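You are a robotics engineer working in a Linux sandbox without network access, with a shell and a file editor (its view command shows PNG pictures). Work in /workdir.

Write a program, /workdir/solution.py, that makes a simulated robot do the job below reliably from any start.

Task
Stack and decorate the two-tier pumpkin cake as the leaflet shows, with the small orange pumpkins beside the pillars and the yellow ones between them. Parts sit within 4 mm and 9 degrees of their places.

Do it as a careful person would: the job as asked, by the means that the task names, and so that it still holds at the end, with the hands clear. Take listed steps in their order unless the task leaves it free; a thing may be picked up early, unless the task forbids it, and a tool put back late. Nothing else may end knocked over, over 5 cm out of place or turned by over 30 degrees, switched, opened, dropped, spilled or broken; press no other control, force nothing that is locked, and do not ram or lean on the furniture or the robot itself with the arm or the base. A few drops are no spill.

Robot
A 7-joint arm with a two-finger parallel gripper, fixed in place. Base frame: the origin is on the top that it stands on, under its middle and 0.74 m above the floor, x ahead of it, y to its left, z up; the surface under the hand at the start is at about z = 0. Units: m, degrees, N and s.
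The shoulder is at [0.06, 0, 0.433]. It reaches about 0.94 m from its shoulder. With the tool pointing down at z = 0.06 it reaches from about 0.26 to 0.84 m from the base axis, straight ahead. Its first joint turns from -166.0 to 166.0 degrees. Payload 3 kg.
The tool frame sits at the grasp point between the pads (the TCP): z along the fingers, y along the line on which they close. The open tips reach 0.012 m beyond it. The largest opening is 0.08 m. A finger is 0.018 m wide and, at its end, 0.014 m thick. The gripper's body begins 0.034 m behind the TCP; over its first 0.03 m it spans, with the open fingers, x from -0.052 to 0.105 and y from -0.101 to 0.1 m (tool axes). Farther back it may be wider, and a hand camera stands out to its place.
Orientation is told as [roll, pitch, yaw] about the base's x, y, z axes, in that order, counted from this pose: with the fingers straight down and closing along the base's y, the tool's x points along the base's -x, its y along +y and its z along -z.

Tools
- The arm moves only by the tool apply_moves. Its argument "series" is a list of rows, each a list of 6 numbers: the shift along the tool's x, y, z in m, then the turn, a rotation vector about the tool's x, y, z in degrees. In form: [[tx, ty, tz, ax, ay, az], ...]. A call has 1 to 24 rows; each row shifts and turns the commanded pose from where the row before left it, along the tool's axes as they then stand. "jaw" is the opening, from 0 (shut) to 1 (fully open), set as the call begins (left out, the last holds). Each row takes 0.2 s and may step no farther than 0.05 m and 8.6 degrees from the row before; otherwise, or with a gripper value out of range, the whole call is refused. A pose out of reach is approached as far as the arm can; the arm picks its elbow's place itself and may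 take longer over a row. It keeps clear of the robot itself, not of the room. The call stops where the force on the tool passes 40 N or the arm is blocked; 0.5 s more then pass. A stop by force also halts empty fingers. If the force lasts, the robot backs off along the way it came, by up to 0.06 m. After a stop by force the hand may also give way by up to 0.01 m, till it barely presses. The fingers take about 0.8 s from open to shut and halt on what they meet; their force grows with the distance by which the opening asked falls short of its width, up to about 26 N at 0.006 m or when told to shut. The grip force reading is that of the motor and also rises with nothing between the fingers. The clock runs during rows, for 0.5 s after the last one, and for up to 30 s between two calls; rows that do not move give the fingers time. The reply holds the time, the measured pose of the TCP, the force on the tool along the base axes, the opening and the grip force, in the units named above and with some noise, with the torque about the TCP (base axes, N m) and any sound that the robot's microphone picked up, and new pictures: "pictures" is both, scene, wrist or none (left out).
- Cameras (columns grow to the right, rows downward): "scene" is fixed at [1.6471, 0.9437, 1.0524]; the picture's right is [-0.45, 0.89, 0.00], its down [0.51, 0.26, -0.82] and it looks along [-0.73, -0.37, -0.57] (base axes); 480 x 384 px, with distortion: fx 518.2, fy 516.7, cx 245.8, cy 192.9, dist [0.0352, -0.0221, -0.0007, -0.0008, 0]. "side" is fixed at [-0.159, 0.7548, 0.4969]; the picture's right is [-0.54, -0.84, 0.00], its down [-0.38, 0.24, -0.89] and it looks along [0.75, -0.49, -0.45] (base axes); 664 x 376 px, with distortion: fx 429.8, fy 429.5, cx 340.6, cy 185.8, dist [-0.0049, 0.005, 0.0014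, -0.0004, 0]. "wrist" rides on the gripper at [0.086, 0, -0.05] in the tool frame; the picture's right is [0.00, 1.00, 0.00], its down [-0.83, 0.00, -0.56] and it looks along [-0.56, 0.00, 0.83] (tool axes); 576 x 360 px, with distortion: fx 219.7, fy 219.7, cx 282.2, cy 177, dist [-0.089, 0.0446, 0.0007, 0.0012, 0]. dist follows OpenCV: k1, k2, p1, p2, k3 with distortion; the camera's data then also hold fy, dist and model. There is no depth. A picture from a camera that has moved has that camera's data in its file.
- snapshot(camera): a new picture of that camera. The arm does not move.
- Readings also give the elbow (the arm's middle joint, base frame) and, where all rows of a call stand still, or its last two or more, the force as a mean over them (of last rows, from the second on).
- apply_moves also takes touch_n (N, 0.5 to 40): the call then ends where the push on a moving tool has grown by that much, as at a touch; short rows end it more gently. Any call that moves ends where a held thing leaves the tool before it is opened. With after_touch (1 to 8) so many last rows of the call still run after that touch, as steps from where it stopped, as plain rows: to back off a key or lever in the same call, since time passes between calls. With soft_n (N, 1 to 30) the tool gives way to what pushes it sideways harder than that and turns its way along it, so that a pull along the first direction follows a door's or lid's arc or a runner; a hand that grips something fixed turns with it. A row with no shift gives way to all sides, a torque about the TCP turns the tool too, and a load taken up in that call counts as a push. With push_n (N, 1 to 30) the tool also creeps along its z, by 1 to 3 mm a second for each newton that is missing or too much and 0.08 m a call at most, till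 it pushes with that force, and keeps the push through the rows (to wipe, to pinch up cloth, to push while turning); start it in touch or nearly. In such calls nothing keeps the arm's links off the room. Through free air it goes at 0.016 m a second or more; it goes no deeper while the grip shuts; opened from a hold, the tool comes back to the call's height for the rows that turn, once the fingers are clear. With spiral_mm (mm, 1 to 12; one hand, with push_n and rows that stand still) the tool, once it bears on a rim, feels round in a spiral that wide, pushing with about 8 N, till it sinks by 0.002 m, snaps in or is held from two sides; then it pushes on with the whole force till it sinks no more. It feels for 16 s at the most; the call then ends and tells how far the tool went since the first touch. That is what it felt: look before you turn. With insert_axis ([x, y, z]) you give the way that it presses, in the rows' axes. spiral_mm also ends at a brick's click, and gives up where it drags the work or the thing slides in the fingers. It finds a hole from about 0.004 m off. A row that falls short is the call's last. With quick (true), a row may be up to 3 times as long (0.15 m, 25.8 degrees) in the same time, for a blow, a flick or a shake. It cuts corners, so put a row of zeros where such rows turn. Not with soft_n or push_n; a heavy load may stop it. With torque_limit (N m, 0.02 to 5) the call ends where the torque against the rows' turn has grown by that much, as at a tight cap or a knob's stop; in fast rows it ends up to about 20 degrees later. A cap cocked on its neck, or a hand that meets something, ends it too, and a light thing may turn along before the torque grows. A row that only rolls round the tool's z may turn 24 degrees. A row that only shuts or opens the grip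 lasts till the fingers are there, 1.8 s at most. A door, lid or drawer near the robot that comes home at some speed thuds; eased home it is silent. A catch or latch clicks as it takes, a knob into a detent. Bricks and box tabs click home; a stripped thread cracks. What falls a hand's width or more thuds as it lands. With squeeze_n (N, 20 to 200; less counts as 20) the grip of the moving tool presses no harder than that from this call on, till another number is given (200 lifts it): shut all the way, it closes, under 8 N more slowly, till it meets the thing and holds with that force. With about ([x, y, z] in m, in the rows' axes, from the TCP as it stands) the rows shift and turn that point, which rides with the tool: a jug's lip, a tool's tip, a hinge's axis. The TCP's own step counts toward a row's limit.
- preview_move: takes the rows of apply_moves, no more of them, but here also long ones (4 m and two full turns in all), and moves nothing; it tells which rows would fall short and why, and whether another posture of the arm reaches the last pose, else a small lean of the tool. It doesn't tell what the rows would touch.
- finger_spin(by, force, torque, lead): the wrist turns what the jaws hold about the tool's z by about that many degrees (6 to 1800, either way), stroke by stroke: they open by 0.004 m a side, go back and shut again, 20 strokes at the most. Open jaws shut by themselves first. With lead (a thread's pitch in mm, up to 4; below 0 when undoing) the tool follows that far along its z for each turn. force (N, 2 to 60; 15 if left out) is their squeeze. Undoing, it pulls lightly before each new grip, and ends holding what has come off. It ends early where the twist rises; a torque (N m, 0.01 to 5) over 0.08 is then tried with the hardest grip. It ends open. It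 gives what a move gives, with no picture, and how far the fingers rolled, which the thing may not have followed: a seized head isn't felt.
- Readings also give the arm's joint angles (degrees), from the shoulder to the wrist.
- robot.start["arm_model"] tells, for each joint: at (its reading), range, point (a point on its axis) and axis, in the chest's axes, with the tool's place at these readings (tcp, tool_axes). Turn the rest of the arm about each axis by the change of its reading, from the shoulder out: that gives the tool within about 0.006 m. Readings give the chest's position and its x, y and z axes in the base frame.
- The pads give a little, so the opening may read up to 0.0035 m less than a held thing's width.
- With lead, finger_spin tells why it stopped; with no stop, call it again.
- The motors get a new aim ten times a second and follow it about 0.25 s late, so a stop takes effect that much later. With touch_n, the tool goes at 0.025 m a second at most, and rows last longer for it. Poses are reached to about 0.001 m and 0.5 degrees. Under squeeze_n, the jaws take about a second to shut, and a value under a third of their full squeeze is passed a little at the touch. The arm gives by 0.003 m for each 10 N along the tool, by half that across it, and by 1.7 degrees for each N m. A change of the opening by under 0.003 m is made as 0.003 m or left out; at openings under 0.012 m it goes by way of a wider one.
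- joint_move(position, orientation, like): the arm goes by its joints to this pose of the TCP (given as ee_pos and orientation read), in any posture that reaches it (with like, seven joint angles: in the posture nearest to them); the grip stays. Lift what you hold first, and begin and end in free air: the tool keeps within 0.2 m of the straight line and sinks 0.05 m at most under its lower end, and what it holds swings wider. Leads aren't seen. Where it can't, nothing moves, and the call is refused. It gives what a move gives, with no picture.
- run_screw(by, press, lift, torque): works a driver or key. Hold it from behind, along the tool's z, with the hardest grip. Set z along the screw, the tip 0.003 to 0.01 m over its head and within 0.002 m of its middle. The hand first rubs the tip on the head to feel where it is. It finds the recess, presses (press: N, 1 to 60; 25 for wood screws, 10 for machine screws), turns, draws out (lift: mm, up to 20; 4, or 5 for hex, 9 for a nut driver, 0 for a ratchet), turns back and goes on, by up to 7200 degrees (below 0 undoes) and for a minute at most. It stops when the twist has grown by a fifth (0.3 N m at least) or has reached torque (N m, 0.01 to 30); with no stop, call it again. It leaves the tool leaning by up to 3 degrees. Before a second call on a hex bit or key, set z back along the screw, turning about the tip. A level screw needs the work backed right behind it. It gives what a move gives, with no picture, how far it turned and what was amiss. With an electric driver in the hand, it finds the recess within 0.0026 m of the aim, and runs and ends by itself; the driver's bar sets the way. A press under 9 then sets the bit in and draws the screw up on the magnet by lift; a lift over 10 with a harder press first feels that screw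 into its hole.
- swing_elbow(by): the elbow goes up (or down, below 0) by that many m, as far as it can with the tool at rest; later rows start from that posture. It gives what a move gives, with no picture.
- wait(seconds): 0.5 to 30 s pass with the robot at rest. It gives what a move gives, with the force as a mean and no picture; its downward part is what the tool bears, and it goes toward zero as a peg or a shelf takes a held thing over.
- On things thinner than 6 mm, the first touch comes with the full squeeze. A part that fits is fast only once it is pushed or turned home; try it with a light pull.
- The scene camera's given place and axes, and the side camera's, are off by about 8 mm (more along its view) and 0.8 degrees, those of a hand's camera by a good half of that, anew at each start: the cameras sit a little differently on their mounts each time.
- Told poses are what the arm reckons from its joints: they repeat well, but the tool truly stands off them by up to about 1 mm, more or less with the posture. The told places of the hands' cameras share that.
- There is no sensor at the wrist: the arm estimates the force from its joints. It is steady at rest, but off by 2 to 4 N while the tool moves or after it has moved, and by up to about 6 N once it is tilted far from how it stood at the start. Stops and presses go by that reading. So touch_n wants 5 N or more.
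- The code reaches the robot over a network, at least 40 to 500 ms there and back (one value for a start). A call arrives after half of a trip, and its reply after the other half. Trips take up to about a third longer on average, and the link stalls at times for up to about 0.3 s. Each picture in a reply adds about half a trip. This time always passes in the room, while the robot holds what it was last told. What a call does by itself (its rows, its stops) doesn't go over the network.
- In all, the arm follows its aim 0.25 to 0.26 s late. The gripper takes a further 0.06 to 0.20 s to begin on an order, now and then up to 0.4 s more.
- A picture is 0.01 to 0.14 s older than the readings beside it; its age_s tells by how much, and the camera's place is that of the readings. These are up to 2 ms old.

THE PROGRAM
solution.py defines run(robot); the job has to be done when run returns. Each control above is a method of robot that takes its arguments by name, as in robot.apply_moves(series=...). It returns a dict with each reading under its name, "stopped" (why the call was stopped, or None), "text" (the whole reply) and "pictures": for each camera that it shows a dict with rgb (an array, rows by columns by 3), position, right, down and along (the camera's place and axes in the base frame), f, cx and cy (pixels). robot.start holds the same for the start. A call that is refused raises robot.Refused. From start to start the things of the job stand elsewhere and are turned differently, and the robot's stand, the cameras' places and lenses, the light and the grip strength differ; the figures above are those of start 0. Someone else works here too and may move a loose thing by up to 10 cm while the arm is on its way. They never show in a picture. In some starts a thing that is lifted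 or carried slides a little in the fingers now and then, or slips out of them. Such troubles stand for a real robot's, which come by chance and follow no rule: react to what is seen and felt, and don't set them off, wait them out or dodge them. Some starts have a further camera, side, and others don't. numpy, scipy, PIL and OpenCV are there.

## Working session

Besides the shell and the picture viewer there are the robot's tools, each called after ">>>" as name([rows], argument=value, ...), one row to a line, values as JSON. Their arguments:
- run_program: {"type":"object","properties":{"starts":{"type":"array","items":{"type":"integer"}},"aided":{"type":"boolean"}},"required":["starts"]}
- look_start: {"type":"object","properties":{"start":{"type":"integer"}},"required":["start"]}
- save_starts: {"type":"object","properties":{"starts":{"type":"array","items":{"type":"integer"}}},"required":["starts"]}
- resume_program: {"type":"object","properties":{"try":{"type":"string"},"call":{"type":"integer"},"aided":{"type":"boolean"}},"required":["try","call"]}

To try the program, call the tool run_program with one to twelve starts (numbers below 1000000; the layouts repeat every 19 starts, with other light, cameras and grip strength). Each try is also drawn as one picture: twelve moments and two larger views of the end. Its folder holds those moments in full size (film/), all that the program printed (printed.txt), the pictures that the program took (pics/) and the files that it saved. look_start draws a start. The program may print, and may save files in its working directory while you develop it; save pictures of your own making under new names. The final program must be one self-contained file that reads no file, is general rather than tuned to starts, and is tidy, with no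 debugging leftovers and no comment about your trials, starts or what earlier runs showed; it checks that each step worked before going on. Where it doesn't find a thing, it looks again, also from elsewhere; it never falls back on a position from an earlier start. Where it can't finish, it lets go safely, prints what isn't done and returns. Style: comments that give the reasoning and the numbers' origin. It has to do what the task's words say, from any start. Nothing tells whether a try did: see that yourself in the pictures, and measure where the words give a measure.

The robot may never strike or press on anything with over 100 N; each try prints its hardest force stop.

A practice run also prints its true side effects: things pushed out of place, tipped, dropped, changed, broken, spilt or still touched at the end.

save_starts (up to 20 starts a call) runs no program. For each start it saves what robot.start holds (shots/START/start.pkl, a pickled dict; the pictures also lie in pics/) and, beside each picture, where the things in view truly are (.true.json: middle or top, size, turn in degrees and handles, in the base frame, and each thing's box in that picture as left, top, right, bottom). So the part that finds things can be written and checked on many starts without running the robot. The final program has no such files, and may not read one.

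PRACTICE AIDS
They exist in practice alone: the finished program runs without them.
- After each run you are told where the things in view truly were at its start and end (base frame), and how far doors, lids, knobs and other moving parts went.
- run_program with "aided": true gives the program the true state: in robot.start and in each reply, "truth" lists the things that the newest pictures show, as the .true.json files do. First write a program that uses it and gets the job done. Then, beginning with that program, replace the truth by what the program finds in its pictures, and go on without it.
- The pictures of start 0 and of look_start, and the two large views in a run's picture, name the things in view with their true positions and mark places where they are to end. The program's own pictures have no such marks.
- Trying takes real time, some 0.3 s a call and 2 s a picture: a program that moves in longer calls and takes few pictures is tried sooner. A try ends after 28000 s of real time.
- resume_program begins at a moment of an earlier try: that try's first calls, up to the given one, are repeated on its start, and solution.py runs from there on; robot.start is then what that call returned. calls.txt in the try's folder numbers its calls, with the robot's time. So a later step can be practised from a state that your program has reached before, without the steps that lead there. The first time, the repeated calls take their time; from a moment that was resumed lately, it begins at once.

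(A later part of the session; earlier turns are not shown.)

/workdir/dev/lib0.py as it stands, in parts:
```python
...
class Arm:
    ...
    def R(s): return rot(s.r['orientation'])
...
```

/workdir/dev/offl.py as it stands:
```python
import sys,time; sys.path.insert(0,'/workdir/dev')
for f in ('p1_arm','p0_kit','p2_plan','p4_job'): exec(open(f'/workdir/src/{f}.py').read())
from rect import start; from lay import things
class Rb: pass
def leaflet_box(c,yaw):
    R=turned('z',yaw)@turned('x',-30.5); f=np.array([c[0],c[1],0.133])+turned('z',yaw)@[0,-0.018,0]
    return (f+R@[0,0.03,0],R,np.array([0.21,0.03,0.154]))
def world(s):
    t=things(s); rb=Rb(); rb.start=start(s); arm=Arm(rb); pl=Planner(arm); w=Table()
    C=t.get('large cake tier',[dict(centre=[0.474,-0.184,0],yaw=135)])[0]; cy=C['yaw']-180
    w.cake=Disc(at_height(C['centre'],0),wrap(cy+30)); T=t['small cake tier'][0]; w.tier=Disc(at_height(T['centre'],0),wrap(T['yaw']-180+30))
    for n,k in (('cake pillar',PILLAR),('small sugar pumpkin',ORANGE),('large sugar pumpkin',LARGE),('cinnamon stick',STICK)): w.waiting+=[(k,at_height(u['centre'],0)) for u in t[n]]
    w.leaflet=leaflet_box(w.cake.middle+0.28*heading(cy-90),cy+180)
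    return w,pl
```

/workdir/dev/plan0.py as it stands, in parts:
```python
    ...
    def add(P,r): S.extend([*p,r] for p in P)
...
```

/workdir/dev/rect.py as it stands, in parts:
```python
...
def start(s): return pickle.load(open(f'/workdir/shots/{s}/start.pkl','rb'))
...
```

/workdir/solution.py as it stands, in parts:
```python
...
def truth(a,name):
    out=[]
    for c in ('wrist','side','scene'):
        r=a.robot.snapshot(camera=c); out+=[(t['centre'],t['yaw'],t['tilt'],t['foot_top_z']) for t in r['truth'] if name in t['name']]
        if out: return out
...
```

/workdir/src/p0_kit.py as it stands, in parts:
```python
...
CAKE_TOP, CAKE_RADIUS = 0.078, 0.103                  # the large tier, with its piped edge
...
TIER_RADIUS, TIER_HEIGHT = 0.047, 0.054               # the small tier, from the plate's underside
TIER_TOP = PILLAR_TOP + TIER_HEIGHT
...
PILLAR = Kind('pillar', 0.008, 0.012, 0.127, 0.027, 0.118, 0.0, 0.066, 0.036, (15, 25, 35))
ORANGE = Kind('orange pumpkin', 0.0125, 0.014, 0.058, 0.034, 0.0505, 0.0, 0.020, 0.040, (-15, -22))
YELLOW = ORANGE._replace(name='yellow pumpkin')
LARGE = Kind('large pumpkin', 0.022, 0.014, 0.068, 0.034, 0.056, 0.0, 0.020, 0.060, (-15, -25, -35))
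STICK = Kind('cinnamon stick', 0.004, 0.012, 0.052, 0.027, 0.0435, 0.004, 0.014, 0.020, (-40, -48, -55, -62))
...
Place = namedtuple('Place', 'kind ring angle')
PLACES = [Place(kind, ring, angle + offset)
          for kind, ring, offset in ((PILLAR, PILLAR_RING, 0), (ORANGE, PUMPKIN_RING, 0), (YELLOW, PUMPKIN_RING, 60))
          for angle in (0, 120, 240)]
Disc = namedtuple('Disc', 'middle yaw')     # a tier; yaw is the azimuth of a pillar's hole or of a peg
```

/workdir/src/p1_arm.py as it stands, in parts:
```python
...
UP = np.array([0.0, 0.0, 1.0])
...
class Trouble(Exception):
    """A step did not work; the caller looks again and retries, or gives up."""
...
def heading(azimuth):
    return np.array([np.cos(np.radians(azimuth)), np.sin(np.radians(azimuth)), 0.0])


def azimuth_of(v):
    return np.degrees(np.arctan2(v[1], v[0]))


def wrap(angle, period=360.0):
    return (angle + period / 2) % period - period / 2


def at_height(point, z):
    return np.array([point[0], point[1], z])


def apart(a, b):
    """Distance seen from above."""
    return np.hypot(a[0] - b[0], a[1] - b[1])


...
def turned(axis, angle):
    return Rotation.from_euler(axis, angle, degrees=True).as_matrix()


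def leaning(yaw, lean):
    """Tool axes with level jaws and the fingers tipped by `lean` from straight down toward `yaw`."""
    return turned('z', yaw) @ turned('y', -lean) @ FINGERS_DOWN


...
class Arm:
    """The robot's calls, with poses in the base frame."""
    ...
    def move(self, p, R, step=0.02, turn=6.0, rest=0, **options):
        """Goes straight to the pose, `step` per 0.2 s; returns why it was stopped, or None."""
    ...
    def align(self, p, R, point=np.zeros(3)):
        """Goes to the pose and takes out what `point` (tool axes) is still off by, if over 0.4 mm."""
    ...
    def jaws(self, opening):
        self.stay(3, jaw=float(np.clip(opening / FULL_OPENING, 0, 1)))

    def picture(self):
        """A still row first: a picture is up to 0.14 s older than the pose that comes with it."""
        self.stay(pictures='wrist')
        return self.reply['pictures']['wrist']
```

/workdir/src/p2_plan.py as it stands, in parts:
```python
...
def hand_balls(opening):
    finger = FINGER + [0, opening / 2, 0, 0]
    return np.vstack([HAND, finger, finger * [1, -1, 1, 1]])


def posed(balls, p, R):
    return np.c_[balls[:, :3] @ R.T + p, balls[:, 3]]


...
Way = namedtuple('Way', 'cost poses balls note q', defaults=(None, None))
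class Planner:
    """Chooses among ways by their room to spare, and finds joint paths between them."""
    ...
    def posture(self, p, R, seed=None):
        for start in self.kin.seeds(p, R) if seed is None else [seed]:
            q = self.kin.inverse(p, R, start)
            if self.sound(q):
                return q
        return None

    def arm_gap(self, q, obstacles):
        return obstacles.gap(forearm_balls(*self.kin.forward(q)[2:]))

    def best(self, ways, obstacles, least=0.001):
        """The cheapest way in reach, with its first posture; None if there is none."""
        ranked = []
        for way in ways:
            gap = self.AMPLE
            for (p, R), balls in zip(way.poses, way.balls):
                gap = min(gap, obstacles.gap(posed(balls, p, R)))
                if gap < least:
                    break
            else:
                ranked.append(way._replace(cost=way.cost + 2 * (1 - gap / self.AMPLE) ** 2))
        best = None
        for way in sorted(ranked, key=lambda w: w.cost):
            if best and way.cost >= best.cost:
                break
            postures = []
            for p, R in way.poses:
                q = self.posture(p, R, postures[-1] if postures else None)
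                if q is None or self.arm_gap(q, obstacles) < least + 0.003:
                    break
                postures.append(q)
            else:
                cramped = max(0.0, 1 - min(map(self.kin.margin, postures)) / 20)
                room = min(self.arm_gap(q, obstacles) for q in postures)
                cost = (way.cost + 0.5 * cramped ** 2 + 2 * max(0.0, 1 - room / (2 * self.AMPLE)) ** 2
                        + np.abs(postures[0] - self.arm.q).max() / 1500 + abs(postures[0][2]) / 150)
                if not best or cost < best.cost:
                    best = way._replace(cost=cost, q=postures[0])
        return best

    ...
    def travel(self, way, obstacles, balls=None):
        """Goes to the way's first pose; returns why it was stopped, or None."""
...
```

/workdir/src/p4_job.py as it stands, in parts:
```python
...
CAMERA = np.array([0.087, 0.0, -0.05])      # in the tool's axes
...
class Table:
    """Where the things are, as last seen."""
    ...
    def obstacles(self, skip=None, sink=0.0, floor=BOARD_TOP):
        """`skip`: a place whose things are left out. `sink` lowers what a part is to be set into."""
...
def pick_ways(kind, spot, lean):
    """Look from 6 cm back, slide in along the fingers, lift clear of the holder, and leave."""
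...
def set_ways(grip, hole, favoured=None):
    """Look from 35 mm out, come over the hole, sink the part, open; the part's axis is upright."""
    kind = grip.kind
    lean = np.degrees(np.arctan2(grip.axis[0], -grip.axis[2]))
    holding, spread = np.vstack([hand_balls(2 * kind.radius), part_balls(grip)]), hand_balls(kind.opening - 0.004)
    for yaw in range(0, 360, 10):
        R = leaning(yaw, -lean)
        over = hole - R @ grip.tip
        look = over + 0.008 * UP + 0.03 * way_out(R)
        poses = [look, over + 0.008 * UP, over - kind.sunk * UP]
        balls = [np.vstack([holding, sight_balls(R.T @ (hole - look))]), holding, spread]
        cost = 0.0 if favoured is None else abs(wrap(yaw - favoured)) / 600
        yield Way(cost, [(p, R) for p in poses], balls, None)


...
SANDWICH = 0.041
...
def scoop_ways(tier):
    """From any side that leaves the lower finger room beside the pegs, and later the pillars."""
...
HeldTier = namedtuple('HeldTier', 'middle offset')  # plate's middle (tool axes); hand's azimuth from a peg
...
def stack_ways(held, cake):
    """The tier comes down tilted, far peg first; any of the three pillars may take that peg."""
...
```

```bash
cd /workdir; sed -i 's/lean = np.degrees(np.arctan2(grip.axis\[0\], -grip.axis\[2\]))/lean = np.degrees(np.arctan2(-grip.axis[0], -grip.axis[2]))/; s/R = leaning(yaw, -lean)/R = leaning(yaw, lean)/' src/p4_job.py
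cat > dev/t.py <<'E'
from offl import *
np.set_printoptions(suppress=True,precision=3,linewidth=200)
def yl(R): return round(azimuth_of(R[:,1])-90)%360, round(np.degrees(np.arctan2(R[2,0],-R[2,2])))*-1
def rep(tag,b,ob):
    if b is None: print('  ',tag,'NONE'); return
    print('  ',tag,yl(b.poses[0][1]),'cost %.2f'%b.cost,np.round(b.q).astype(int),[int(1e3*ob.gap(posed(x,*pp))) for x,pp in zip(b.balls,b.poses)],min(int(1e3*pl.arm_gap(pl.posture(*pp,b.q),ob)) for pp in b.poses))
for s in map(int,sys.argv[1:]):
  w,pl=world(s); print(s); t0=time.time()
  for place in PLACES+[Place(LARGE,0,0),Place(STICK,0,0)]:
    kind=ORANGE if place.kind is YELLOW else place.kind
    if kind is LARGE: w.stacked=[('tier',w.cake.middle,TIER_RADIUS,TIER_TOP)]
    if kind is STICK: w.stacked+=[('large',w.cake.middle,0.022,0.215)]
    best=None
    for k,spot in w.waiting:
        if k is not kind: continue
        ob=w.obstacles(skip=spot)
        b=pl.best([x for l in kind.leans for x in pick_ways(kind,spot,l)],ob)
        if b and (best is None or b.cost<best[0].cost): best=(b,ob)
    if best is None: print('  ',kind.name,'NO PICK'); continue
    rep('pick '+kind.name,*best); spot,grip=best[0].note
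    w.waiting=[x for x in w.waiting if x[1] is not spot]; w.holders.append((kind,spot))
    hole=w.hole(place) if place.ring else at_height(w.cake.middle,TIER_TOP if kind is LARGE else 0.215)
    ob=w.obstacles(sink=0.03)
    rep('   set',pl.best(set_ways(grip,hole),ob),ob)
    if place.ring: w.filled.add(place)
  print('time',time.time()-t0)
E
cd dev; python t.py 0 17 9
```

```text
0
   pick pillar (30, 15) cost 0.04 [27 50  0 86  1 29 -4] [37, 36, 22, 33, 49] 93
      set (0, 15) cost 0.05 [ 31  14   0 140 -30  15  59] [47, 38, 56] 179
   pick pillar (30, 15) cost 0.05 [ 30  42   0 102   0  21  -1] [83, 71, 49, 64, 67] 111
      set (20, 15) cost 0.05 [ 33   7   0 153 -30   7  43] [47, 38, 47] 149
   pick pillar (30, 15) cost 0.06 [25 63  0 61  2 41 -6] [90, 62, 47, 58, 67] 120
      set (10, 15) cost 0.04 [ 23   7   0 153 -31   7  44] [47, 38, 22] 140
   pick orange pumpkin (30, -15) cost 0.06 [ 54  22   0 147  15  25  11] [39, 17, 13, 27, 58] 120
      set (0, -15) cost 0.05 [ 30  33   0 114  10  46  22] [11, 11, 11] 93
   pick orange pumpkin (45, -15) cost 0.07 [ 60  27   0 137   8  31   8] [49, 31, 24, 27, 57] 125
      set (120, -15) cost 0.06 [ 43  19   0 142 -35  26 -46] [11, 11, 11] 100
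   pick orange pumpkin (60, -15) cost 0.07 [ 69  25   0 142   5  28   4] [49, 25, 19, 25, 58] 123
      set (300, -15) cost 0.04 [ 23  18   0 143  38  25  48] [11, 11, 11] 100
   pick orange pumpkin (60, -15) cost 0.07 [ 65  20   0 152   3  22   2] [51, 25, 18, 25, 58] 105
      set (60, -15) cost 0.05 [ 41  30   0 120  -7  44 -14] [34, 33, 17] 102
   pick orange pumpkin (75, -15) cost 0.08 [ 78  23   0 146   2  26   2] [48, 34, 22, 38, 58] 123
      set (30, -15) cost 0.06 [ 33  16   0 146   1  33   1] [47, 21, 11] 111
   pick orange pumpkin (75, -15) cost 0.12 [ 76  18   0 157   1  20   0] [60, 34, 12, 33, 69] 95
      set (340, -15) cost 0.04 [ 22  28   0 123  16  40  29] [38, 37, 24] 100
   pick large pumpkin (165, -15) cost 0.18 [  48   16   -3  161 -109   13  -12] [42, 29, 30, 35, 62] 119
      set (320, -15) cost 0.05 [ 29   7   0 137  21  43  53] [48, 38, 38] 173
   pick cinnamon stick (0, -40) cost 0.50 [ 45  23   0 156  44  41   1] [13, 18, 12, 6, 33] 86
      set (310, -40) cost 0.04 [ 18  11   0 129  42  64  41] [49, 38, 35] 167
time 27.029606103897095
17
   pick pillar (30, 15) cost 0.04 [ 27  43   0 100   2  22  -5] [71, 50, 41, 43, 49] 147
      set (10, 15) cost 0.03 [ 25  11   0 146 -24   9  38] [47, 38, 56] 173
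   pick pillar (30, 15) cost 0.04 [26 53  0 81  2 31 -6] [70, 49, 40, 42, 48] 145
      set (50, 15) cost 0.04 [ 37   4   0 157  36   6 -49] [47, 38, 41] 152
   pick pillar (30, 25) cost 0.15 [25 61  0 70  5 24 -9] [90, 65, 48, 63, 66] 115
      set (50, 25) cost 0.07 [  29    6    0  151   89    9 -108] [46, 37, 36] 123
   pick orange pumpkin (30, -15) cost 0.04 [ 52  20   0 152  14  22   8] [39, 18, 14, 28, 58] 122
      set (60, -15) cost 0.03 [ 29  30   0 119 -11  44 -22] [11, 11, 11] 93
   pick orange pumpkin (45, -15) cost 0.04 [ 57  25   0 142   7  28   6] [50, 30, 23, 27, 58] 125
      set (120, -15) cost 0.03 [ 36  16   0 148 -41  23 -45] [11, 11, 11] 99
   pick orange pumpkin (60, -15) cost 0.05 [ 67  23   0 147   4  26   3] [48, 24, 18, 24, 58] 123
      set (300, -15) cost 0.03 [ 16  17   0 146  36  25  43] [11, 11, 11] 99
   pick orange pumpkin (75, -15) cost 0.05 [ 77  21   0 150   1  24   1] [48, 34, 22, 38, 58] 118
      set (90, -15) cost 0.03 [ 37  25   0 130 -20  36 -35] [42, 37, 29] 99
   pick orange pumpkin (75, -15) cost 0.10 [ 63  18   0 157  -9  20  -3] [47, 20, 14, 25, 58] 94
      set (30, -15) cost 0.03 [ 26  14   0 150  -2  31  -2] [47, 21, 11] 110
   pick orange pumpkin (75, -22) cost 0.19 [ 75  19   0 155   0  28   0] [44, 32, 14, 36, 44] 93
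      set (320, -22) cost 0.03 [ 15  27   0 125  26  43  33] [40, 36, 32] 104
   pick large pumpkin (45, -35) cost 0.24 [ 45  22   0 150   0  43   0] [23, 15, 19, 23, 43] 97
      set (340, -35) cost 0.02 [ 19  14   0 126  23  70  25] [49, 38, 37] 169
   pick cinnamon stick (0, -40) cost 1.30 [ 42  22   0 159  43  39  -2] [7, 13, 11, 2, 27] 83
      set (340, -40) cost 0.02 [ 16  18   0 118  23  79  25] [49, 38, 35] 169
time 21.777480363845825
9
   pick pillar (345, 15) cost 0.04 [-21  41   0 104   4  20  -9] [64, 41, 34, 36, 48] 144
      set (340, 15) cost 0.04 [-23  11   0 147   5   6  -8] [47, 38, 56] 166
   pick pillar (330, 15) cost 0.04 [-22  49   0  88  -4  28  11] [70, 49, 40, 42, 49] 133
      set (0, 15) cost 0.07 [-14   3   0 158  38   6 -51] [47, 38, 42] 151
   pick pillar (330, 15) cost 0.05 [-24  61   0  66  -2  39   7] [97, 75, 58, 71, 67] 121
      set (320, 15) cost 0.05 [-34   5   0 157 -26   4  32] [47, 38, 22] 123
   pick orange pumpkin (15, -15) cost 0.02 [ 12  23   0 147  -2  26  -1] [49, 25, 19, 25, 58] 124
      set (310, -15) cost 0.09 [-24  30   0 119   9  44  18] [13, 9, 9] 94
   pick orange pumpkin (15, -15) cost 0.03 [ 21  20   0 153   4  22   2] [49, 25, 19, 25, 58] 124
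      set (70, -15) cost 0.11 [-15  15   0 149 -43  22 -45] [13, 9, 9] 100
   pick orange pumpkin (0, -15) cost 0.05 [  5  19   0 155   3  21   1] [50, 32, 24, 28, 58] 121
      set (260, -15) cost 0.10 [-36  18   0 143  29  28  37] [13, 9, 9] 99
   pick orange pumpkin (30, -15) cost 0.07 [ 32  18   0 157   1  20   0] [48, 34, 22, 38, 58] 123
      set (10, -15) cost 0.03 [-14  25   0 129  -9  40 -16] [34, 32, 13] 103
   pick orange pumpkin (270, -15) cost 0.17 [ 17  17   2 161 100  14   8] [50, 30, 19, 27, 58] 127
      set (270, -15) cost 0.04 [-26  13   0 153  34  25  32] [37, 26, 11] 113
   pick orange pumpkin (255, -15) cost 0.23 [ 26  16   4 163 135  13   0] [50, 29, 24, 30, 64] 141
      set (320, -15) cost 0.04 [-32  28   0 124   3  43   6] [34, 32, 13] 102
   pick large pumpkin (0, -35) cost 0.26 [ -5  21   0 153  -4  41  -1] [37, 30, 25, 37, 57] 110
      set (0, -35) cost 0.03 [-20  17   0 121 -11  76 -13] [49, 38, 37] 171
   pick cinnamon stick (12, -40) cost 0.08 [ 11  23   0 157  -1  40   0] [53, 29, 19, 36, 55] 130
      set (0, -40) cost 0.03 [-18  22   0 112 -12  86 -13] [49, 38, 35] 170
time 25.488240957260132
```

```bash
cd /workdir; python - <<'E'
import json,pickle
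d=json.load(open('shots/3/pics/000_scene.true.json'))
print(d.keys())
for t in d['things']: print(t)
s=pickle.load(open('shots/3/start.pkl','rb')); print(s.keys()); print({k:(v if k!='rgb' else v.shape) for k,v in s['pictures']['wrist'].items()}); print(s['arm_model']['range'])
E
ls runs | tail -5; ls runs/062*; tail -60 solution.py | cut -c1-220
```

```text
dict_keys(['time_s', 'things'])
{'name': 'cake pillar', 'centre': [0.659, 0.374, 0.07], 'size': [0.016, 0.016, 0.115], 'yaw': -175.0, 'tilt': 0, 'foot_top_z': [0.012, 0.127], 'box': [177, 249, 191, 290]}
{'name': 'cake pillar', 'centre': [0.724, 0.38, 0.07], 'size': [0.016, 0.016, 0.115], 'yaw': -175.0, 'tilt': 0, 'foot_top_z': [0.012, 0.127], 'box': [151, 274, 169, 315]}
{'name': 'cake pillar', 'centre': [0.789, 0.385, 0.07], 'size': [0.016, 0.016, 0.115], 'yaw': -175.0, 'tilt': 0, 'foot_top_z': [0.012, 0.127], 'box': [123, 301, 144, 343]}
{'name': 'small sugar pumpkin', 'centre': [0.244, 0.382, 0.036], 'size': [0.025, 0.025, 0.044], 'yaw': -170.0, 'tilt': 0, 'foot_top_z': [0.014, 0.058], 'box': [300, 172, 310, 181]}
{'name': 'small sugar pumpkin', 'centre': [0.18, 0.371, 0.036], 'size': [0.025, 0.025, 0.044], 'yaw': -170.0, 'tilt': 0, 'foot_top_z': [0.014, 0.058], 'box': [309, 158, 319, 167]}
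{'name': 'small sugar pumpkin', 'centre': [0.191, 0.307, 0.036], 'size': [0.025, 0.025, 0.044], 'yaw': -170.0, 'tilt': 0, 'foot_top_z': [0.014, 0.058], 'box': [286, 151, 296, 160]}
{'name': 'small sugar pumpkin', 'centre': [0.255, 0.318, 0.036], 'size': [0.025, 0.025, 0.044], 'yaw': -170.0, 'tilt': 0, 'foot_top_z': [0.014, 0.058], 'box': [276, 164, 286, 173]}
{'name': 'small sugar pumpkin', 'centre': [0.116, 0.36, 0.036], 'size': [0.025, 0.025, 0.044], 'yaw': -170.0, 'tilt': 0, 'foot_top_z': [0.014, 0.058], 'box': [318, 145, 328, 154]}
{'name': 'small sugar pumpkin', 'centre': [0.127, 0.296, 0.036], 'size': [0.025, 0.025, 0.044], 'yaw': -170.0, 'tilt': 0, 'foot_top_z': [0.014, 0.058], 'box': [296, 139, 305, 148]}
{'name': 'small cake tier', 'centre': [0.736, 0.23, 0.073], 'size': [0.136, 0.136, 0.066], 'yaw': -175.0, 'tilt': 0, 'foot_top_z': [0.04, 0.106], 'box': [65, 230, 139, 298]}
{'name': 'large sugar pumpkin', 'centre': [0.247, 0.22, 0.041], 'size': [0.044, 0.044, 0.054], 'yaw': -170.0, 'tilt': 0, 'foot_top_z': [0.014, 0.068], 'box': [243, 144, 261, 159]}
{'name': 'cinnamon stick', 'centre': [0.164, 0.206, 0.032], 'size': [0.008, 0.008, 0.04], 'yaw': -170.0, 'tilt': 0, 'foot_top_z': [0.012, 0.052], 'box': [264, 136, 267, 145]}
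{'name': 'large cake tier', 'centre': [0.465, 0.255, 0.039], 'size': [0.25, 0.25, 0.078], 'yaw': -180.0, 'tilt': 0, 'foot_top_z': [0.0, 0.078], 'box': [154, 164, 261, 257]}
{'name': 'cake leaflet', 'centre': [0.487, -0.025, 0.133], 'size': [0.42, 0.193, 0.265], 'yaw': -176.0, 'tilt': 0, 'foot_top_z': [0.0, 0.265], 'box': [-3, 48, 202, 238]}
{'name': 'tier board', 'centre': [0.733, 0.265, 0.026], 'size': [0.2, 0.3, 0.052], 'yaw': -175.0, 'tilt': 0, 'foot_top_z': [0.0, 0.052], 'box': [29, 239, 211, 372]}
{'name': 'decoration board', 'centre': [0.199, 0.263, 0.017], 'size': [0.2, 0.28, 0.034], 'yaw': -170.0, 'tilt': 0, 'foot_top_z': [0.0, 0.034], 'box': [215, 132, 335, 199]}
dict_keys(['stopped', 'text', 'clock', 'ee_pos', 'orientation', 'contact_force', 'moment', 'grip_width', 'grip_force', 'joint angles', 'elbow', 'chest position', 'chest axes', 'pictures', 'arm_model'])
{'position': array([0.3946, 0.288 , 0.3253]), 'right': array([ 2.e-04,  1.e+00, -1.e-04]), 'down': array([ 8.281e-01, -2.000e-04,  5.605e-01]), 'along': array([ 5.605e-01, -2.000e-04, -8.282e-01]), 'f': 219.7, 'cx': 282.2, 'cy': 177.0, 'fy': 219.7, 'dist': array([-0.089 ,  0.0446,  0.0007,  0.0012,  0.    ]), 'model': 'radial', 'age_s': 0.036, 'rgb': (360, 576, 3)}
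[[-164.0, 164.0], [-99.0, 99.0], [-164.0, 164.0], [6.0, 174.0], [-164.0, 164.0], [-33.0, 179.0], [-209.0, 119.0]]
060_start0
061_start0
062_start0
063_start0
064_start0
calls.txt
film
film.png
pics
printed.txt
s000_tip2.pkl
s000_tip2.png
s001_shut.pkl
s001_shut.png
s002_lift30.pkl
s002_lift30.png
s003_up.pkl
s003_up.png
s004_up.pkl
s004_up.png
s005_over.pkl
s005_over.png
s006_away.pkl
s006_away.png
solution.py
    a.go(T+(S-0.0325)*g+z,R,step=0.003); a.go(T-0.035*g+z,R); a.go(T-0.035*g+z+0.12*Z,R)
    return T+S*g
def path(a,poses,**kw):
    rows=[]
    for p,R,n in poses:
        p0,Ra=a.cmd; rv=Rot.from_matrix(Ra.T@R).as_rotvec()
        for i in range(n):
            Ri=Ra@Rot.from_rotvec(rv*i/n).as_matrix(); rows.append([float(x) for x in (*(Ri.T@(p-p0)/n),*np.degrees(rv/n))])
        a.cmd=(p,R)
    a.r=a.robot.apply_moves(series=rows,**kw)
    if a.r['stopped']: print('STOP',a.r['stopped']); a.cmd=(a.p,a.R)
def box_points(lo,hi,step=0.014):
    ax=[np.linspace(l,h,max(2,int(np.ceil((h-l)/step))+1)) for l,h in zip(lo,hi)]
    g=np.stack(np.meshgrid(*ax,indexing='ij'),-1).reshape(-1,3)
    return g[((g==lo)|(g==hi)).any(1)]
def hand(w):
    S=[]
    def add(P,r): S.extend([*p,r] for p in P)
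    add(box_points([-0.012,-0.092,-0.094],[0.012,0.092,-0.046]),0.01)
    add(box_points([-0.02,-0.092,-0.094],[0.02,0.092,-0.07]),0.011)
    add(box_points([-0.05,-0.018,-0.075],[-0.03,0.018,-0.037]),0.002)
    add(box_points([0.03,-0.02,-0.075],[0.103,0.02,-0.037]),0.002)
    add([[0,0,z] for z in (-0.125,-0.15,-0.18,-0.21,-0.245)],0.047)
    add([[-0.035,-0.035,-0.127],[-0.05,-0.05,-0.125]],0.026)
    add([[0,y,-0.112] for y in (0.05,0.07,0.09)],0.012)
    for s in (-1,1):
        add([[0,s*(w/2+0.007),z] for z in (0.003,-0.005)],0.009); add([[0,s*(w/2+0.012),-0.015],[0,s*(w/2+0.016),-0.028]],0.011)
    return np.array(S)
def clear(S,cyl,boxes):
    P,r=S[:,:3],S[:,3]; d=9
    for x,y,rr,z0,z1 in cyl:
        a=np.hypot(P[:,0]-x,P[:,1]-y)-rr; b=np.maximum(P[:,2]-z1,z0-P[:,2])
        d=min(d,(np.hypot(np.maximum(a,0),np.maximum(b,0))+np.minimum(np.maximum(a,b),0)-r).min())
    for c,R,h in boxes:
        q=np.abs((P-c)@R)-h; d=min(d,(np.linalg.norm(np.maximum(q,0),axis=1)+np.minimum(q.max(1),0)-r).min())
    return d
STAND=(np.array([-0.019,0.0485,0.085]),np.eye(3),np.array([0.171,0.1685,0.015]))
def placed(H,p,R): return np.c_[H[:,:3]@R.T+p,H[:,3]]
def truth(a,name):
    out=[]
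    for c in ('wrist','side','scene'):
        r=a.robot.snapshot(camera=c); out+=[(t['centre'],t['yaw'],t['tilt'],t['foot_top_z']) for t in r['truth'] if name in t['name']]
        if out: return out
def probe(a,t,R,dzs):
    out=[]
    for dz in dzs:
        a.r=a.robot.apply_moves(series=a.rows(t+dz*Z,R,step=0.004)+[[0]*6]*2); a.cmd=(t+dz*Z,R)
        F=a.r['contact_force']; out.append(f"{dz*1e3:.0f}:{(a.p[2]-a.cmd[0][2])*1e3:.1f}/{F[2]}")
        if F[2]>6.5: break
    return ' '.join(out)+str(F)
def run(robot):
    a=begin(robot); K=np.array([0.465,0.255,0])
    a.go(a.p+[0,0,0.06]); a.go([0.5,0.25,0.33])
    R=tool(25,25); g=np.array([0.684,0.355,0.118])
    jm(a,g+[-0.01,0,0.08],R); a.go(g-0.035*R[:,2],R,jaw=0.5); a.go(g,R,step=0.01); jaw(a,0); a.go(g+0.03*Z,R,step=0.005); a.go(g+0.13*Z,R,step=0.02); trw(a,'held','pillar')
    t=K+0.045*az(30)+0.118*Z; jm(a,t+0.11*Z,R)
    for r,d in ((0,0),(2,25),(2,205),(2,115),(2,295),(3.5,25),(3.5,205),(3.5,115),(3.5,295)):
        d=az(d)*r/1e3; a.go(t+d+0.07*Z,R,step=0.01); print(np.round(d*1e3,1),probe(a,t+d,R,(0.067,0.066,0.065,0.064,0.063,0.062,0.06,0.055))); a.go(t+d+0.072*Z,R,step=0.005)
    trw(a,'end','pillar')
    a.go(t+0.07*Z,R); print(probe(a,t,R,(0.066,0.064,0.06,0.04,0.02,0.005,0.002,0,-0.001,-0.002)))
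```

```bash
cd /workdir; cat > dev/job_truth.py <<'E'

import pickle
class Job:
    def __init__(self, robot):
        self.arm = Arm(robot); self.planner = Planner(self.arm); self.table = Table(); self.n = 0; self.first = {}
        self.truth = {}
        self.note(robot.start['truth'])
    def note(self, truth):
        self.now = truth
        for t in truth:
            if t['name'] in ('large cake tier','small cake tier','cake leaflet','tier board','decoration board','large sugar pumpkin','cinnamon stick'):
                old = self.truth.get(t['name'])
                if old and (np.abs(np.array(old['centre'])-t['centre']).max()>0.0015 or abs(wrap(old['yaw']-t['yaw']))>1.5):
                    print('   CHANGE', t['name'], old['centre'], old['yaw'], '->', t['centre'], t['yaw'], t['tilt'], 't', self.arm.reply['clock'])
                self.truth[t['name']] = t
    def look(self, tag, **extra):
        pic = self.arm.picture(); self.note(self.arm.reply['truth'])
        d = dict(pic); del d['rgb']; d.update(ee_pos=self.arm.p, R=self.arm.R, truth=self.now, w=self.arm.width, tag=tag, **extra)
        d['png'] = cv2.imencode('.png', pic['rgb'])[1]
        pickle.dump(d, open(f's{self.n:03d}_{tag}.pkl', 'wb')); self.n += 1
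    def scene(self):
        self.note(self.arm.robot.snapshot(camera='scene')['truth'])
    def update(self):
        w, t = self.table, self.truth
        if 'large cake tier' in t:
            C = t['large cake tier']; w.cake = Disc(at_height(C['centre'], 0), wrap(C['yaw'] - 150))
        if 'small cake tier' in t and not w.stacked:
            T = t['small cake tier']; w.tier = Disc(at_height(T['centre'], 0), wrap(T['yaw'] - 150))
        if 'cake leaflet' in t:
            c, yaw = t['cake leaflet']['centre'], t['cake leaflet']['yaw']
        else:
            c, yaw = w.cake.middle + 0.28 * heading(w.cake.yaw - 120), w.cake.yaw + 150
        R=turned('z',yaw)@turned('x',-30.5); f=np.array([c[0],c[1],0.133])+turned('z',yaw)@[0,-0.018,0]
        w.leaflet = (f+R@[0,0.03,0],R,np.array([0.21,0.03,0.154]))
    NAMES = {'pillar':'cake pillar','orange pumpkin':'small sugar pumpkin','yellow pumpkin':'small sugar pumpkin','large pumpkin':'large sugar pumpkin','cinnamon stick':'cinnamon stick'}
    def nearest(self, kind, p):
        c = [t for t in self.now if t['name'] == self.NAMES[kind.name]]
        return min(c, key=lambda t: np.linalg.norm(np.array(t['centre']) - p)) if c else None
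    def view(self, target, dist, yaws, leans, tag):
        ways = []
        for i, yaw in enumerate(yaws):
            for lean in leans:
                R = leaning(yaw, lean); p = target - R @ (CAMERA + dist * np.array([-0.64, 0, 0.768]))
                ways.append(Way(0.05 * i, [(p, R)], [hand_balls(self.arm.width)], None))
        ob = self.table.obstacles(); way = self.planner.best(ways, ob, 0.01)
        if way is None: print('no view', tag); return
        self.planner.travel(way, ob); self.look(tag)
    def parts(self):
        w = self.table
        for kind in (PILLAR, ORANGE, LARGE, STICK):
            for t in self.now:
                if t['name'] == self.NAMES[kind.name] and abs(t['foot_top_z'][1] - kind.top) < 0.003 and apart(t['centre'], w.cake.middle) > 0.12:
                    if all(apart(p, t['centre']) > 0.02 for _, p in w.waiting): w.waiting.append((kind, at_height(t['centre'], 0)))
    def survey(self, first=True):
        w = self.table; self.scene()
        if 'large cake tier' not in self.truth: self.truth['large cake tier'] = dict(centre=[0.474, -0.184, 0.039], yaw=135)
        self.update(); w.waiting = []; self.parts()
        az = azimuth_of(w.cake.middle); cy = w.cake.yaw - 30
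        if first:
            self.view(at_height(w.cake.middle, 0.05), 0.42, [cy - 90, cy - 60, cy], [-15], 'high'); self.update()
            for d, lean in ((-70, -10), (70, -10), (0, 0), (0, -45)):
                self.view(at_height(w.cake.middle, CAKE_TOP), 0.21, [az + d], [lean], 'calib')
        deco = np.mean([p for k, p in w.waiting if k is not PILLAR], axis=0)
        self.view(at_height(deco, 0.04), 0.27, [azimuth_of(deco), azimuth_of(deco) + 60, 180, 150], [-30, -45], 'deco'); self.parts()
        if not w.stacked:
            b = at_height(w.tier.middle + 0.06 * heading(w.tier.yaw + 60), 0.07)
            self.view(b, 0.27, [azimuth_of(b)], [-15], 'board'); self.parts()
        self.update()
        # colours from the layout
        small = [i for i, (k, p) in enumerate(w.waiting) if k is ORANGE]
        if len(small) == 6:
            yaw = self.truth['large sugar pumpkin']['yaw'] - 180; m = np.mean([w.waiting[i][1] for i in small], axis=0)
            for i in small:
                v = w.waiting[i][1] - m; a, b = v @ heading(yaw), v @ heading(yaw + 90)
                if (abs(a) < 0.03) == (b > 0): w.waiting[i] = (YELLOW, w.waiting[i][1])
    def pick(self, kind):
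        w, arm = self.table, self.arm
        for _ in range(3):
            best = None
            for k, spot in w.waiting:
                if k is kind or (kind in (ORANGE, YELLOW) and k in (ORANGE, YELLOW) and not any(x is kind for x, _ in w.waiting)):
                    way = self.planner.best([x for l in kind.leans for x in pick_ways(kind, spot, l)], w.obstacles(skip=spot))
                    if way and (best is None or way.cost < best.cost): best = way
                    if best and best.cost < 0.2: break
            if best is None: raise Trouble('no pick ' + kind.name)
            spot, grip = best.note
            arm.jaws(kind.opening)
            st = self.planner.travel(best, w.obstacles())
            self.look('prepick', kind=kind.name, spot=spot)
            t = self.nearest(kind, at_height(spot, 0.04))
            if t is None or apart(t['centre'], spot) > 0.004 or t['tilt'] > 5:
                print('   MOVED', kind.name, spot, t and (t['centre'], t['tilt'], t['yaw'])); self.survey(False); continue
            break
        R = best.poses[0][1]
        st = st or arm.move(*best.poses[1]) or arm.move(*best.poses[2], step=0.008)
        arm.jaws(0); wd = arm.width
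        self.look('shut', kind=kind.name, tip=grip.tip, axis=grip.axis)
        st = st or arm.move(*best.poses[3], step=0.006) or arm.move(*best.poses[4])
        w.waiting = [x for x in w.waiting if x[1] is not spot]; w.holders.append((kind, spot))
        self.look('lifted', kind=kind.name, tip=grip.tip, axis=grip.axis)
        print('pick', kind.name, np.round(best.q).astype(int), 'w', wd, arm.width, arm.squeeze, st, self.hand(grip), 't', arm.reply['clock'])
        return grip
    def hand(self, grip):
        k = grip.kind; m = self.arm.p + self.arm.R @ (grip.tip + grip.axis * (k.top - k.foot) / 2); t = self.nearest(k, m)
        if t is None: return None
        self.err = self.arm.R.T @ (t['centre'] - m)
        return np.round(self.err * 1e3, 1).tolist(), t['tilt']
    def set_in(self, grip, place):
        w, arm, kind = self.table, self.arm, grip.kind
        def hole():
            if place.ring: return w.hole(place)
            t = self.truth['small cake tier' if kind is LARGE else 'large sugar pumpkin']; return at_height(t['centre'], TIER_TOP if kind is LARGE else t['foot_top_z'][1])
        for _ in range(3):
            h = hole(); way = self.planner.best(set_ways(grip, h), w.obstacles(sink=0.03))
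            if way is None: raise Trouble('no set')
            st = self.planner.travel(way, w.obstacles())
            self.look('preset', kind=kind.name, tip=grip.tip, axis=grip.axis, hole=h); self.update()
            if apart(hole(), h) < 0.004: break
        print(' set', np.round(way.q).astype(int), st, 'w', arm.width, self.hand(grip))
        if arm.width < kind.radius: raise Trouble('lost')
        R = way.poses[0][1]; over = hole() - R @ grip.tip
        arm.align(over + 0.008 * UP, R, grip.tip)
        self.look('over', kind=kind.name, tip=grip.tip, axis=grip.axis, hole=h); print('   over', self.hand(grip))
        if np.linalg.norm(self.err) > 0.002: over = over - R @ self.err; arm.move(over + 0.008 * UP, R)
        for dx, dy in ((0, 0), (2, 0), (-2, 0), (0, 2), (0, -2)):
            o = over + R @ [0, dy / 1e3, 0] + np.cross(R[:, 1], UP) * dx / 1e3
            arm.move(o + 0.002 * UP, R, step=0.004, rest=2); f0 = arm.force[2]; z0 = arm.p[2] - o[2] - 0.002; out = []; ok = True
            for d in (0.001, 0.0022, 0.0036, 0.0055, 0.008):
                arm.move(o - d * UP, R, rest=2); f, lag = arm.force[2] - f0, arm.p[2] - o[2] + d - z0; out.append(f'{f:.1f}/{lag*1e3:.1f}')
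                if f > 3.2 or lag > 0.0015: ok = False; break
            print('   probe', dx, dy, out)
            if ok: break
            self.look('miss', kind=kind.name, tip=grip.tip, axis=grip.axis, hole=h); arm.move(o + 0.004 * UP, R)
        else: raise Trouble('no hole')
        st = arm.move(o - (kind.sunk - 0.001) * UP, R, step=0.005, touch_n=6, rest=2); print('   sunk', st, np.round(arm.force - [0, 0, f0], 1), round((arm.p[2] - o[2]) * 1e3, 1))
        arm.jaws(kind.opening - 0.004 * (kind is not STICK))
        arm.move(arm.aim[0] - 0.03 * R[:, 2], R, step=0.01); arm.move(arm.aim[0] + 0.03 * UP, R)
        self.look('done', kind=kind.name, hole=h)
        t = self.nearest(kind, h); print('   done', t and (np.round((t['centre'] - hole())[:2] * 1e3, 1), t['foot_top_z'], t['tilt']), 't', arm.reply['clock'])
        if place.ring: w.filled.add(place)
        else: w.stacked.append((kind.name, h, kind.radius, h[2] - kind.sunk + kind.top - kind.foot))
    def tier(self):
        w, arm = self.table, self.arm
        arm.jaws(0.08)
        for _ in range(3):
            tier = w.tier; way = self.planner.best(scoop_ways(tier), w.obstacles(skip=tier.middle, floor=-0.01), 0.0005)
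            if way is None: raise Trouble('no scoop')
            st = self.planner.travel(way, w.obstacles()); self.look('pretier'); self.update()
            if apart(tier.middle, w.tier.middle) < 0.002: break
        print('tier', way.note, np.round(way.q).astype(int), st)
        P = way.poses
        st = arm.move(*P[1]); self.look('tier1'); st = st or arm.align(*P[1]) or arm.move(*P[2], step=0.004) or arm.move(*P[3], step=0.004)
        for p in P[4:7]: st = st or arm.move(*p, step=0.002, turn=1)
        print('  ', st, arm.force); arm.jaws(SANDWICH); print('   shut', arm.width, arm.squeeze)
        st = arm.move(*P[7], step=0.002, turn=1.5) or arm.move(*P[8], step=0.005) or arm.move(*P[9], step=0.01)
        def held():
            t = self.truth['small cake tier']; c = arm.R.T @ (t['centre'] - arm.p); print('   held', np.round(c * 1e3, 1), t['yaw'], t['tilt'], arm.width, arm.squeeze, st)
            c[1] = -arm.width / 2 - 0.0008
            return HeldTier(c, wrap(azimuth_of(-arm.R[:, 2]) - t['yaw'] - 210, 120))
        self.look('tierup'); h = held(); w.tier = None; w.holders.append((PILLAR, tier.middle))
        way = self.planner.best(stack_ways(h, w.cake), w.obstacles())
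        if way is None: raise Trouble('no stack')
        st = self.planner.travel(way, w.obstacles()); self.look('tierover'); self.update(); h = held()
        way = min(stack_ways(h, w.cake), key=lambda x: abs(wrap(x.note - way.note))); P = way.poses
        arm.move(*P[1], step=0.01); self.look('tierlow'); held()
        arm.move(*P[2], step=0.002); arm.move(*P[3], step=0.002); print('   ', arm.force)
        arm.jaws(0.08); arm.move(*P[4], step=0.003); arm.move(*P[5], step=0.003); arm.move(*P[6], step=0.006)
        self.look('tierdone'); t = self.truth['small cake tier']; print('   done', np.round((t['centre'] - w.cake.middle) * 1e3), t['yaw'], t['tilt'])
        w.stacked.append(('tier', at_height(t['centre'], 0), TIER_RADIUS, TIER_TOP))
        arm.move(arm.aim[0] + 0.03 * heading(way.note) + 0.08 * UP, arm.aim[1])
    def run(self):
        self.survey()
        for place in PLACES: self.set_in(self.pick(place.kind), place)
        self.tier()
        for kind in (LARGE, STICK): self.set_in(self.pick(kind), Place(kind, 0, 0))
        self.view(at_height(self.table.cake.middle, 0.13), 0.3, [0, 30, -30, 60], [0], 'final')

def run(robot):
    job = Job(robot)
    try: job.run()
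    except Trouble as e:
        print('TROUBLE', e); job.scene(); print([(t['name'], t['centre'], t['tilt']) for t in job.now])
E
python - <<'E'
s=open('/workdir/src/p2_plan.py').read()
s=s.replace("+ np.abs(postures[0] - self.arm.q).max() / 1500 + abs(postures[0][2]) / 150)","+ np.abs(postures[0] - self.arm.q).max() / 1500 + abs(postures[0][2]) / 150\n                        + max(0.0, 20 - min(abs(q[5]) for q in postures)) / 100)")
open('/workdir/src/p2_plan.py','w').write(s)
E
cat src/p1_arm.py src/p0_kit.py src/p2_plan.py src/p4_job.py dev/job_truth.py > solution.py; python -c "import solution"
```

```text
(no output)
```

>>> run_program(starts=[0], aided=true)

```text
start 0: the program ran to its end; ended at 510 s after 353 calls; force stops 0; side effects: none; picture: runs/065_start0/film.png
truly, at the start (base frame, m): cake pillar middle [0.684, 0.355, 0.07], turned -177.0 degrees; cake pillar middle [0.749, 0.358, 0.07], turned -177.0 degrees; cake pillar middle [0.814, 0.362, 0.07], turned -177.0 degrees; small sugar pumpkin middle [0.262, 0.37, 0.036], turned -178.0 degrees; small sugar pumpkin middle [0.198, 0.368, 0.036], turned -178.0 degrees; small sugar pumpkin middle [0.2, 0.303, 0.036], turned -178.0 degrees; small sugar pumpkin middle [0.265, 0.305, 0.036], turned -178.0 degrees; small sugar pumpkin middle [0.133, 0.365, 0.036], turned -178.0 degrees; small sugar pumpkin middle [0.135, 0.3, 0.036], turned -178.0 degrees; small cake tier middle [0.757, 0.209, 0.073], turned -177.0 degrees; large sugar pumpkin middle [0.244, 0.21, 0.041], turned -178.0 degrees; cinnamon stick middle [0.159, 0.206, 0.032], turned -178.0 degrees; cake leaflet middle [0.465, -0.025, 0.133], turned 180.0 degrees; large cake tier middle [0.465, 0.255, 0.039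], turned -180.0 degrees
truly, at the end (base frame, m): cake pillar middle [0.503, 0.278, 0.07], turned -127.0 degrees; cake pillar middle [0.425, 0.277, 0.07], turned -109.0 degrees; cake pillar middle [0.464, 0.21, 0.07], turned -101.0 degrees; small sugar pumpkin middle [0.536, 0.295, 0.08], turned 122.0 degrees; small sugar pumpkin middle [0.465, 0.335, 0.08], turned -168.0 degrees; small sugar pumpkin middle [0.394, 0.295, 0.08], turned 167.0 degrees; small sugar pumpkin middle [0.395, 0.214, 0.08], turned 123.0 degrees; small sugar pumpkin middle [0.465, 0.173, 0.08], turned 32.0 degrees; small sugar pumpkin middle [0.535, 0.214, 0.08], turned 117.0 degrees; small cake tier middle [0.465, 0.256, 0.147], turned -180.0 degrees; large sugar pumpkin middle [0.465, 0.255, 0.187], turned -157.0 degrees; cinnamon stick middle [0.464, 0.254, 0.22], turned 143.0 degrees; large cake tier middle [0.465, 0.255, 0.039], turned 180.0 degrees; decoration board middle [0.202, 0.258, 0.017], turned -178.0 degrees; cake leaflet middle [0.465, -0.025, 0.133], turned 180.0 degrees
-0.1], 1) t 354.6
 set [ 23  32   0 115   6  54   9] None w 0.0241 ([0.1, -1.4, -0.5], 1)
   over ([-0.5, -0.7, -0.3], 1)
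   probe 0 0 ['-0.7/-0.1', '-0.6/-0.3', '-0.3/0.2', '-0.5/0.1', '-0.6/0.5']
   sunk None [-0.1  2.8  0.3] -19.0
   done (array([-0.1, -0.5]), [0.058, 0.102], 0) t 378.0
tier 119.0 [  33   54    0   78  -61   71 -141] None
   None [ 1.6 -5.5 -3.3]
   shut 0.0428 8.6
   CHANGE small cake tier [0.757, 0.209, 0.073] -177.0 -> [0.763, 0.197, 0.21] -176.0 15 t 407.5
   held [-0.6 -7.  48.9] -176.0 15 0.0428 7.8 None
   CHANGE small cake tier [0.763, 0.197, 0.21] -176.0 -> [0.468, 0.251, 0.223] -180.0 16 t 410.7
   held [ 0.8 -6.1 48.6] -180.0 16 0.0428 8.3 None
   CHANGE small cake tier [0.468, 0.251, 0.223] -180.0 -> [0.468, 0.248, 0.171] -180.0 16 t 413.6
   held [ 0.6 -6.3 48.2] -180.0 16 0.0428 8.6 None
    [ 1.2 -5.6 -3.9]
   CHANGE small cake tier [0.468, 0.248, 0.171] -180.0 -> [0.465, 0.256, 0.147] 180.0 0 t 425.2
   done [  0.   1. 147.] 180.0 0
   CHANGE large sugar pumpkin [0.244, 0.21, 0.041] -177.0 -> [0.244, 0.21, 0.113] -177.0 0 t 445.5
pick large pumpkin [ 51  19   0 154  -7  32  -2] w 0.0428 0.0428 25.7 None ([0.2, -0.2, -0.1], 0) t 445.5
   CHANGE large sugar pumpkin [0.244, 0.21, 0.113] -177.0 -> [0.465, 0.255, 0.246] -158.0 1 t 450.0
 set [ 38  13   0 127 -19  60 -30] None w 0.0428 ([0.8, -0.5, 0.4], 1)
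   CHANGE large sugar pumpkin [0.465, 0.255, 0.246] -158.0 -> [0.465, 0.255, 0.217] -158.0 1 t 453.6
   over ([1.1, -0.3, -0.4], 1)
   probe 0 0 ['0.5/0.1', '0.7/-0.1', '0.7/0.2', '1.0/0.5', '1.4/0.2']
   sunk None [ 0.3 -1.2  0.9] -19.2
   CHANGE large sugar pumpkin [0.465, 0.255, 0.217] -158.0 -> [0.465, 0.255, 0.187] -157.0 0 t 468.0
   done (array([ 0., -1.]), [0.16, 0.214], 0) t 468.0
   CHANGE cinnamon stick [0.159, 0.206, 0.032] -177.0 -> [0.191, 0.206, 0.087] -177.0 0 t 483.9
pick cinnamon stick [ 45  23   0 156  44  41   1] w 0.0058 0.0058 25.7 None ([0.0, -0.2, 0.2], 0) t 483.9
   CHANGE cinnamon stick [0.191, 0.206, 0.087] -177.0 -> [0.48, 0.242, 0.264] 143.0 0 t 488.7
 set [ 18  14   0 125  36  69  37] None w 0.0058 ([-0.5, -0.7, 0.6], 0)
   CHANGE cinnamon stick [0.48, 0.242, 0.264] 143.0 -> [0.464, 0.254, 0.242] 143.0 0 t 493.2
   over ([-0.5, -0.6, 0.6], 0)
   probe 0 0 ['0.0/0.0', '-0.3/0.0', '-0.4/-0.1', '-0.2/0.4', '-0.9/-0.5']
   sunk None [ 1.9  0.5 -0.5] -12.6
   CHANGE cinnamon stick [0.464, 0.254, 0.242] 143.0 -> [0.464, 0.254, 0.22] 143.0 0 t 507.6
   done (array([-1., -1.]), [0.2, 0.24], 0) t 507.6
```

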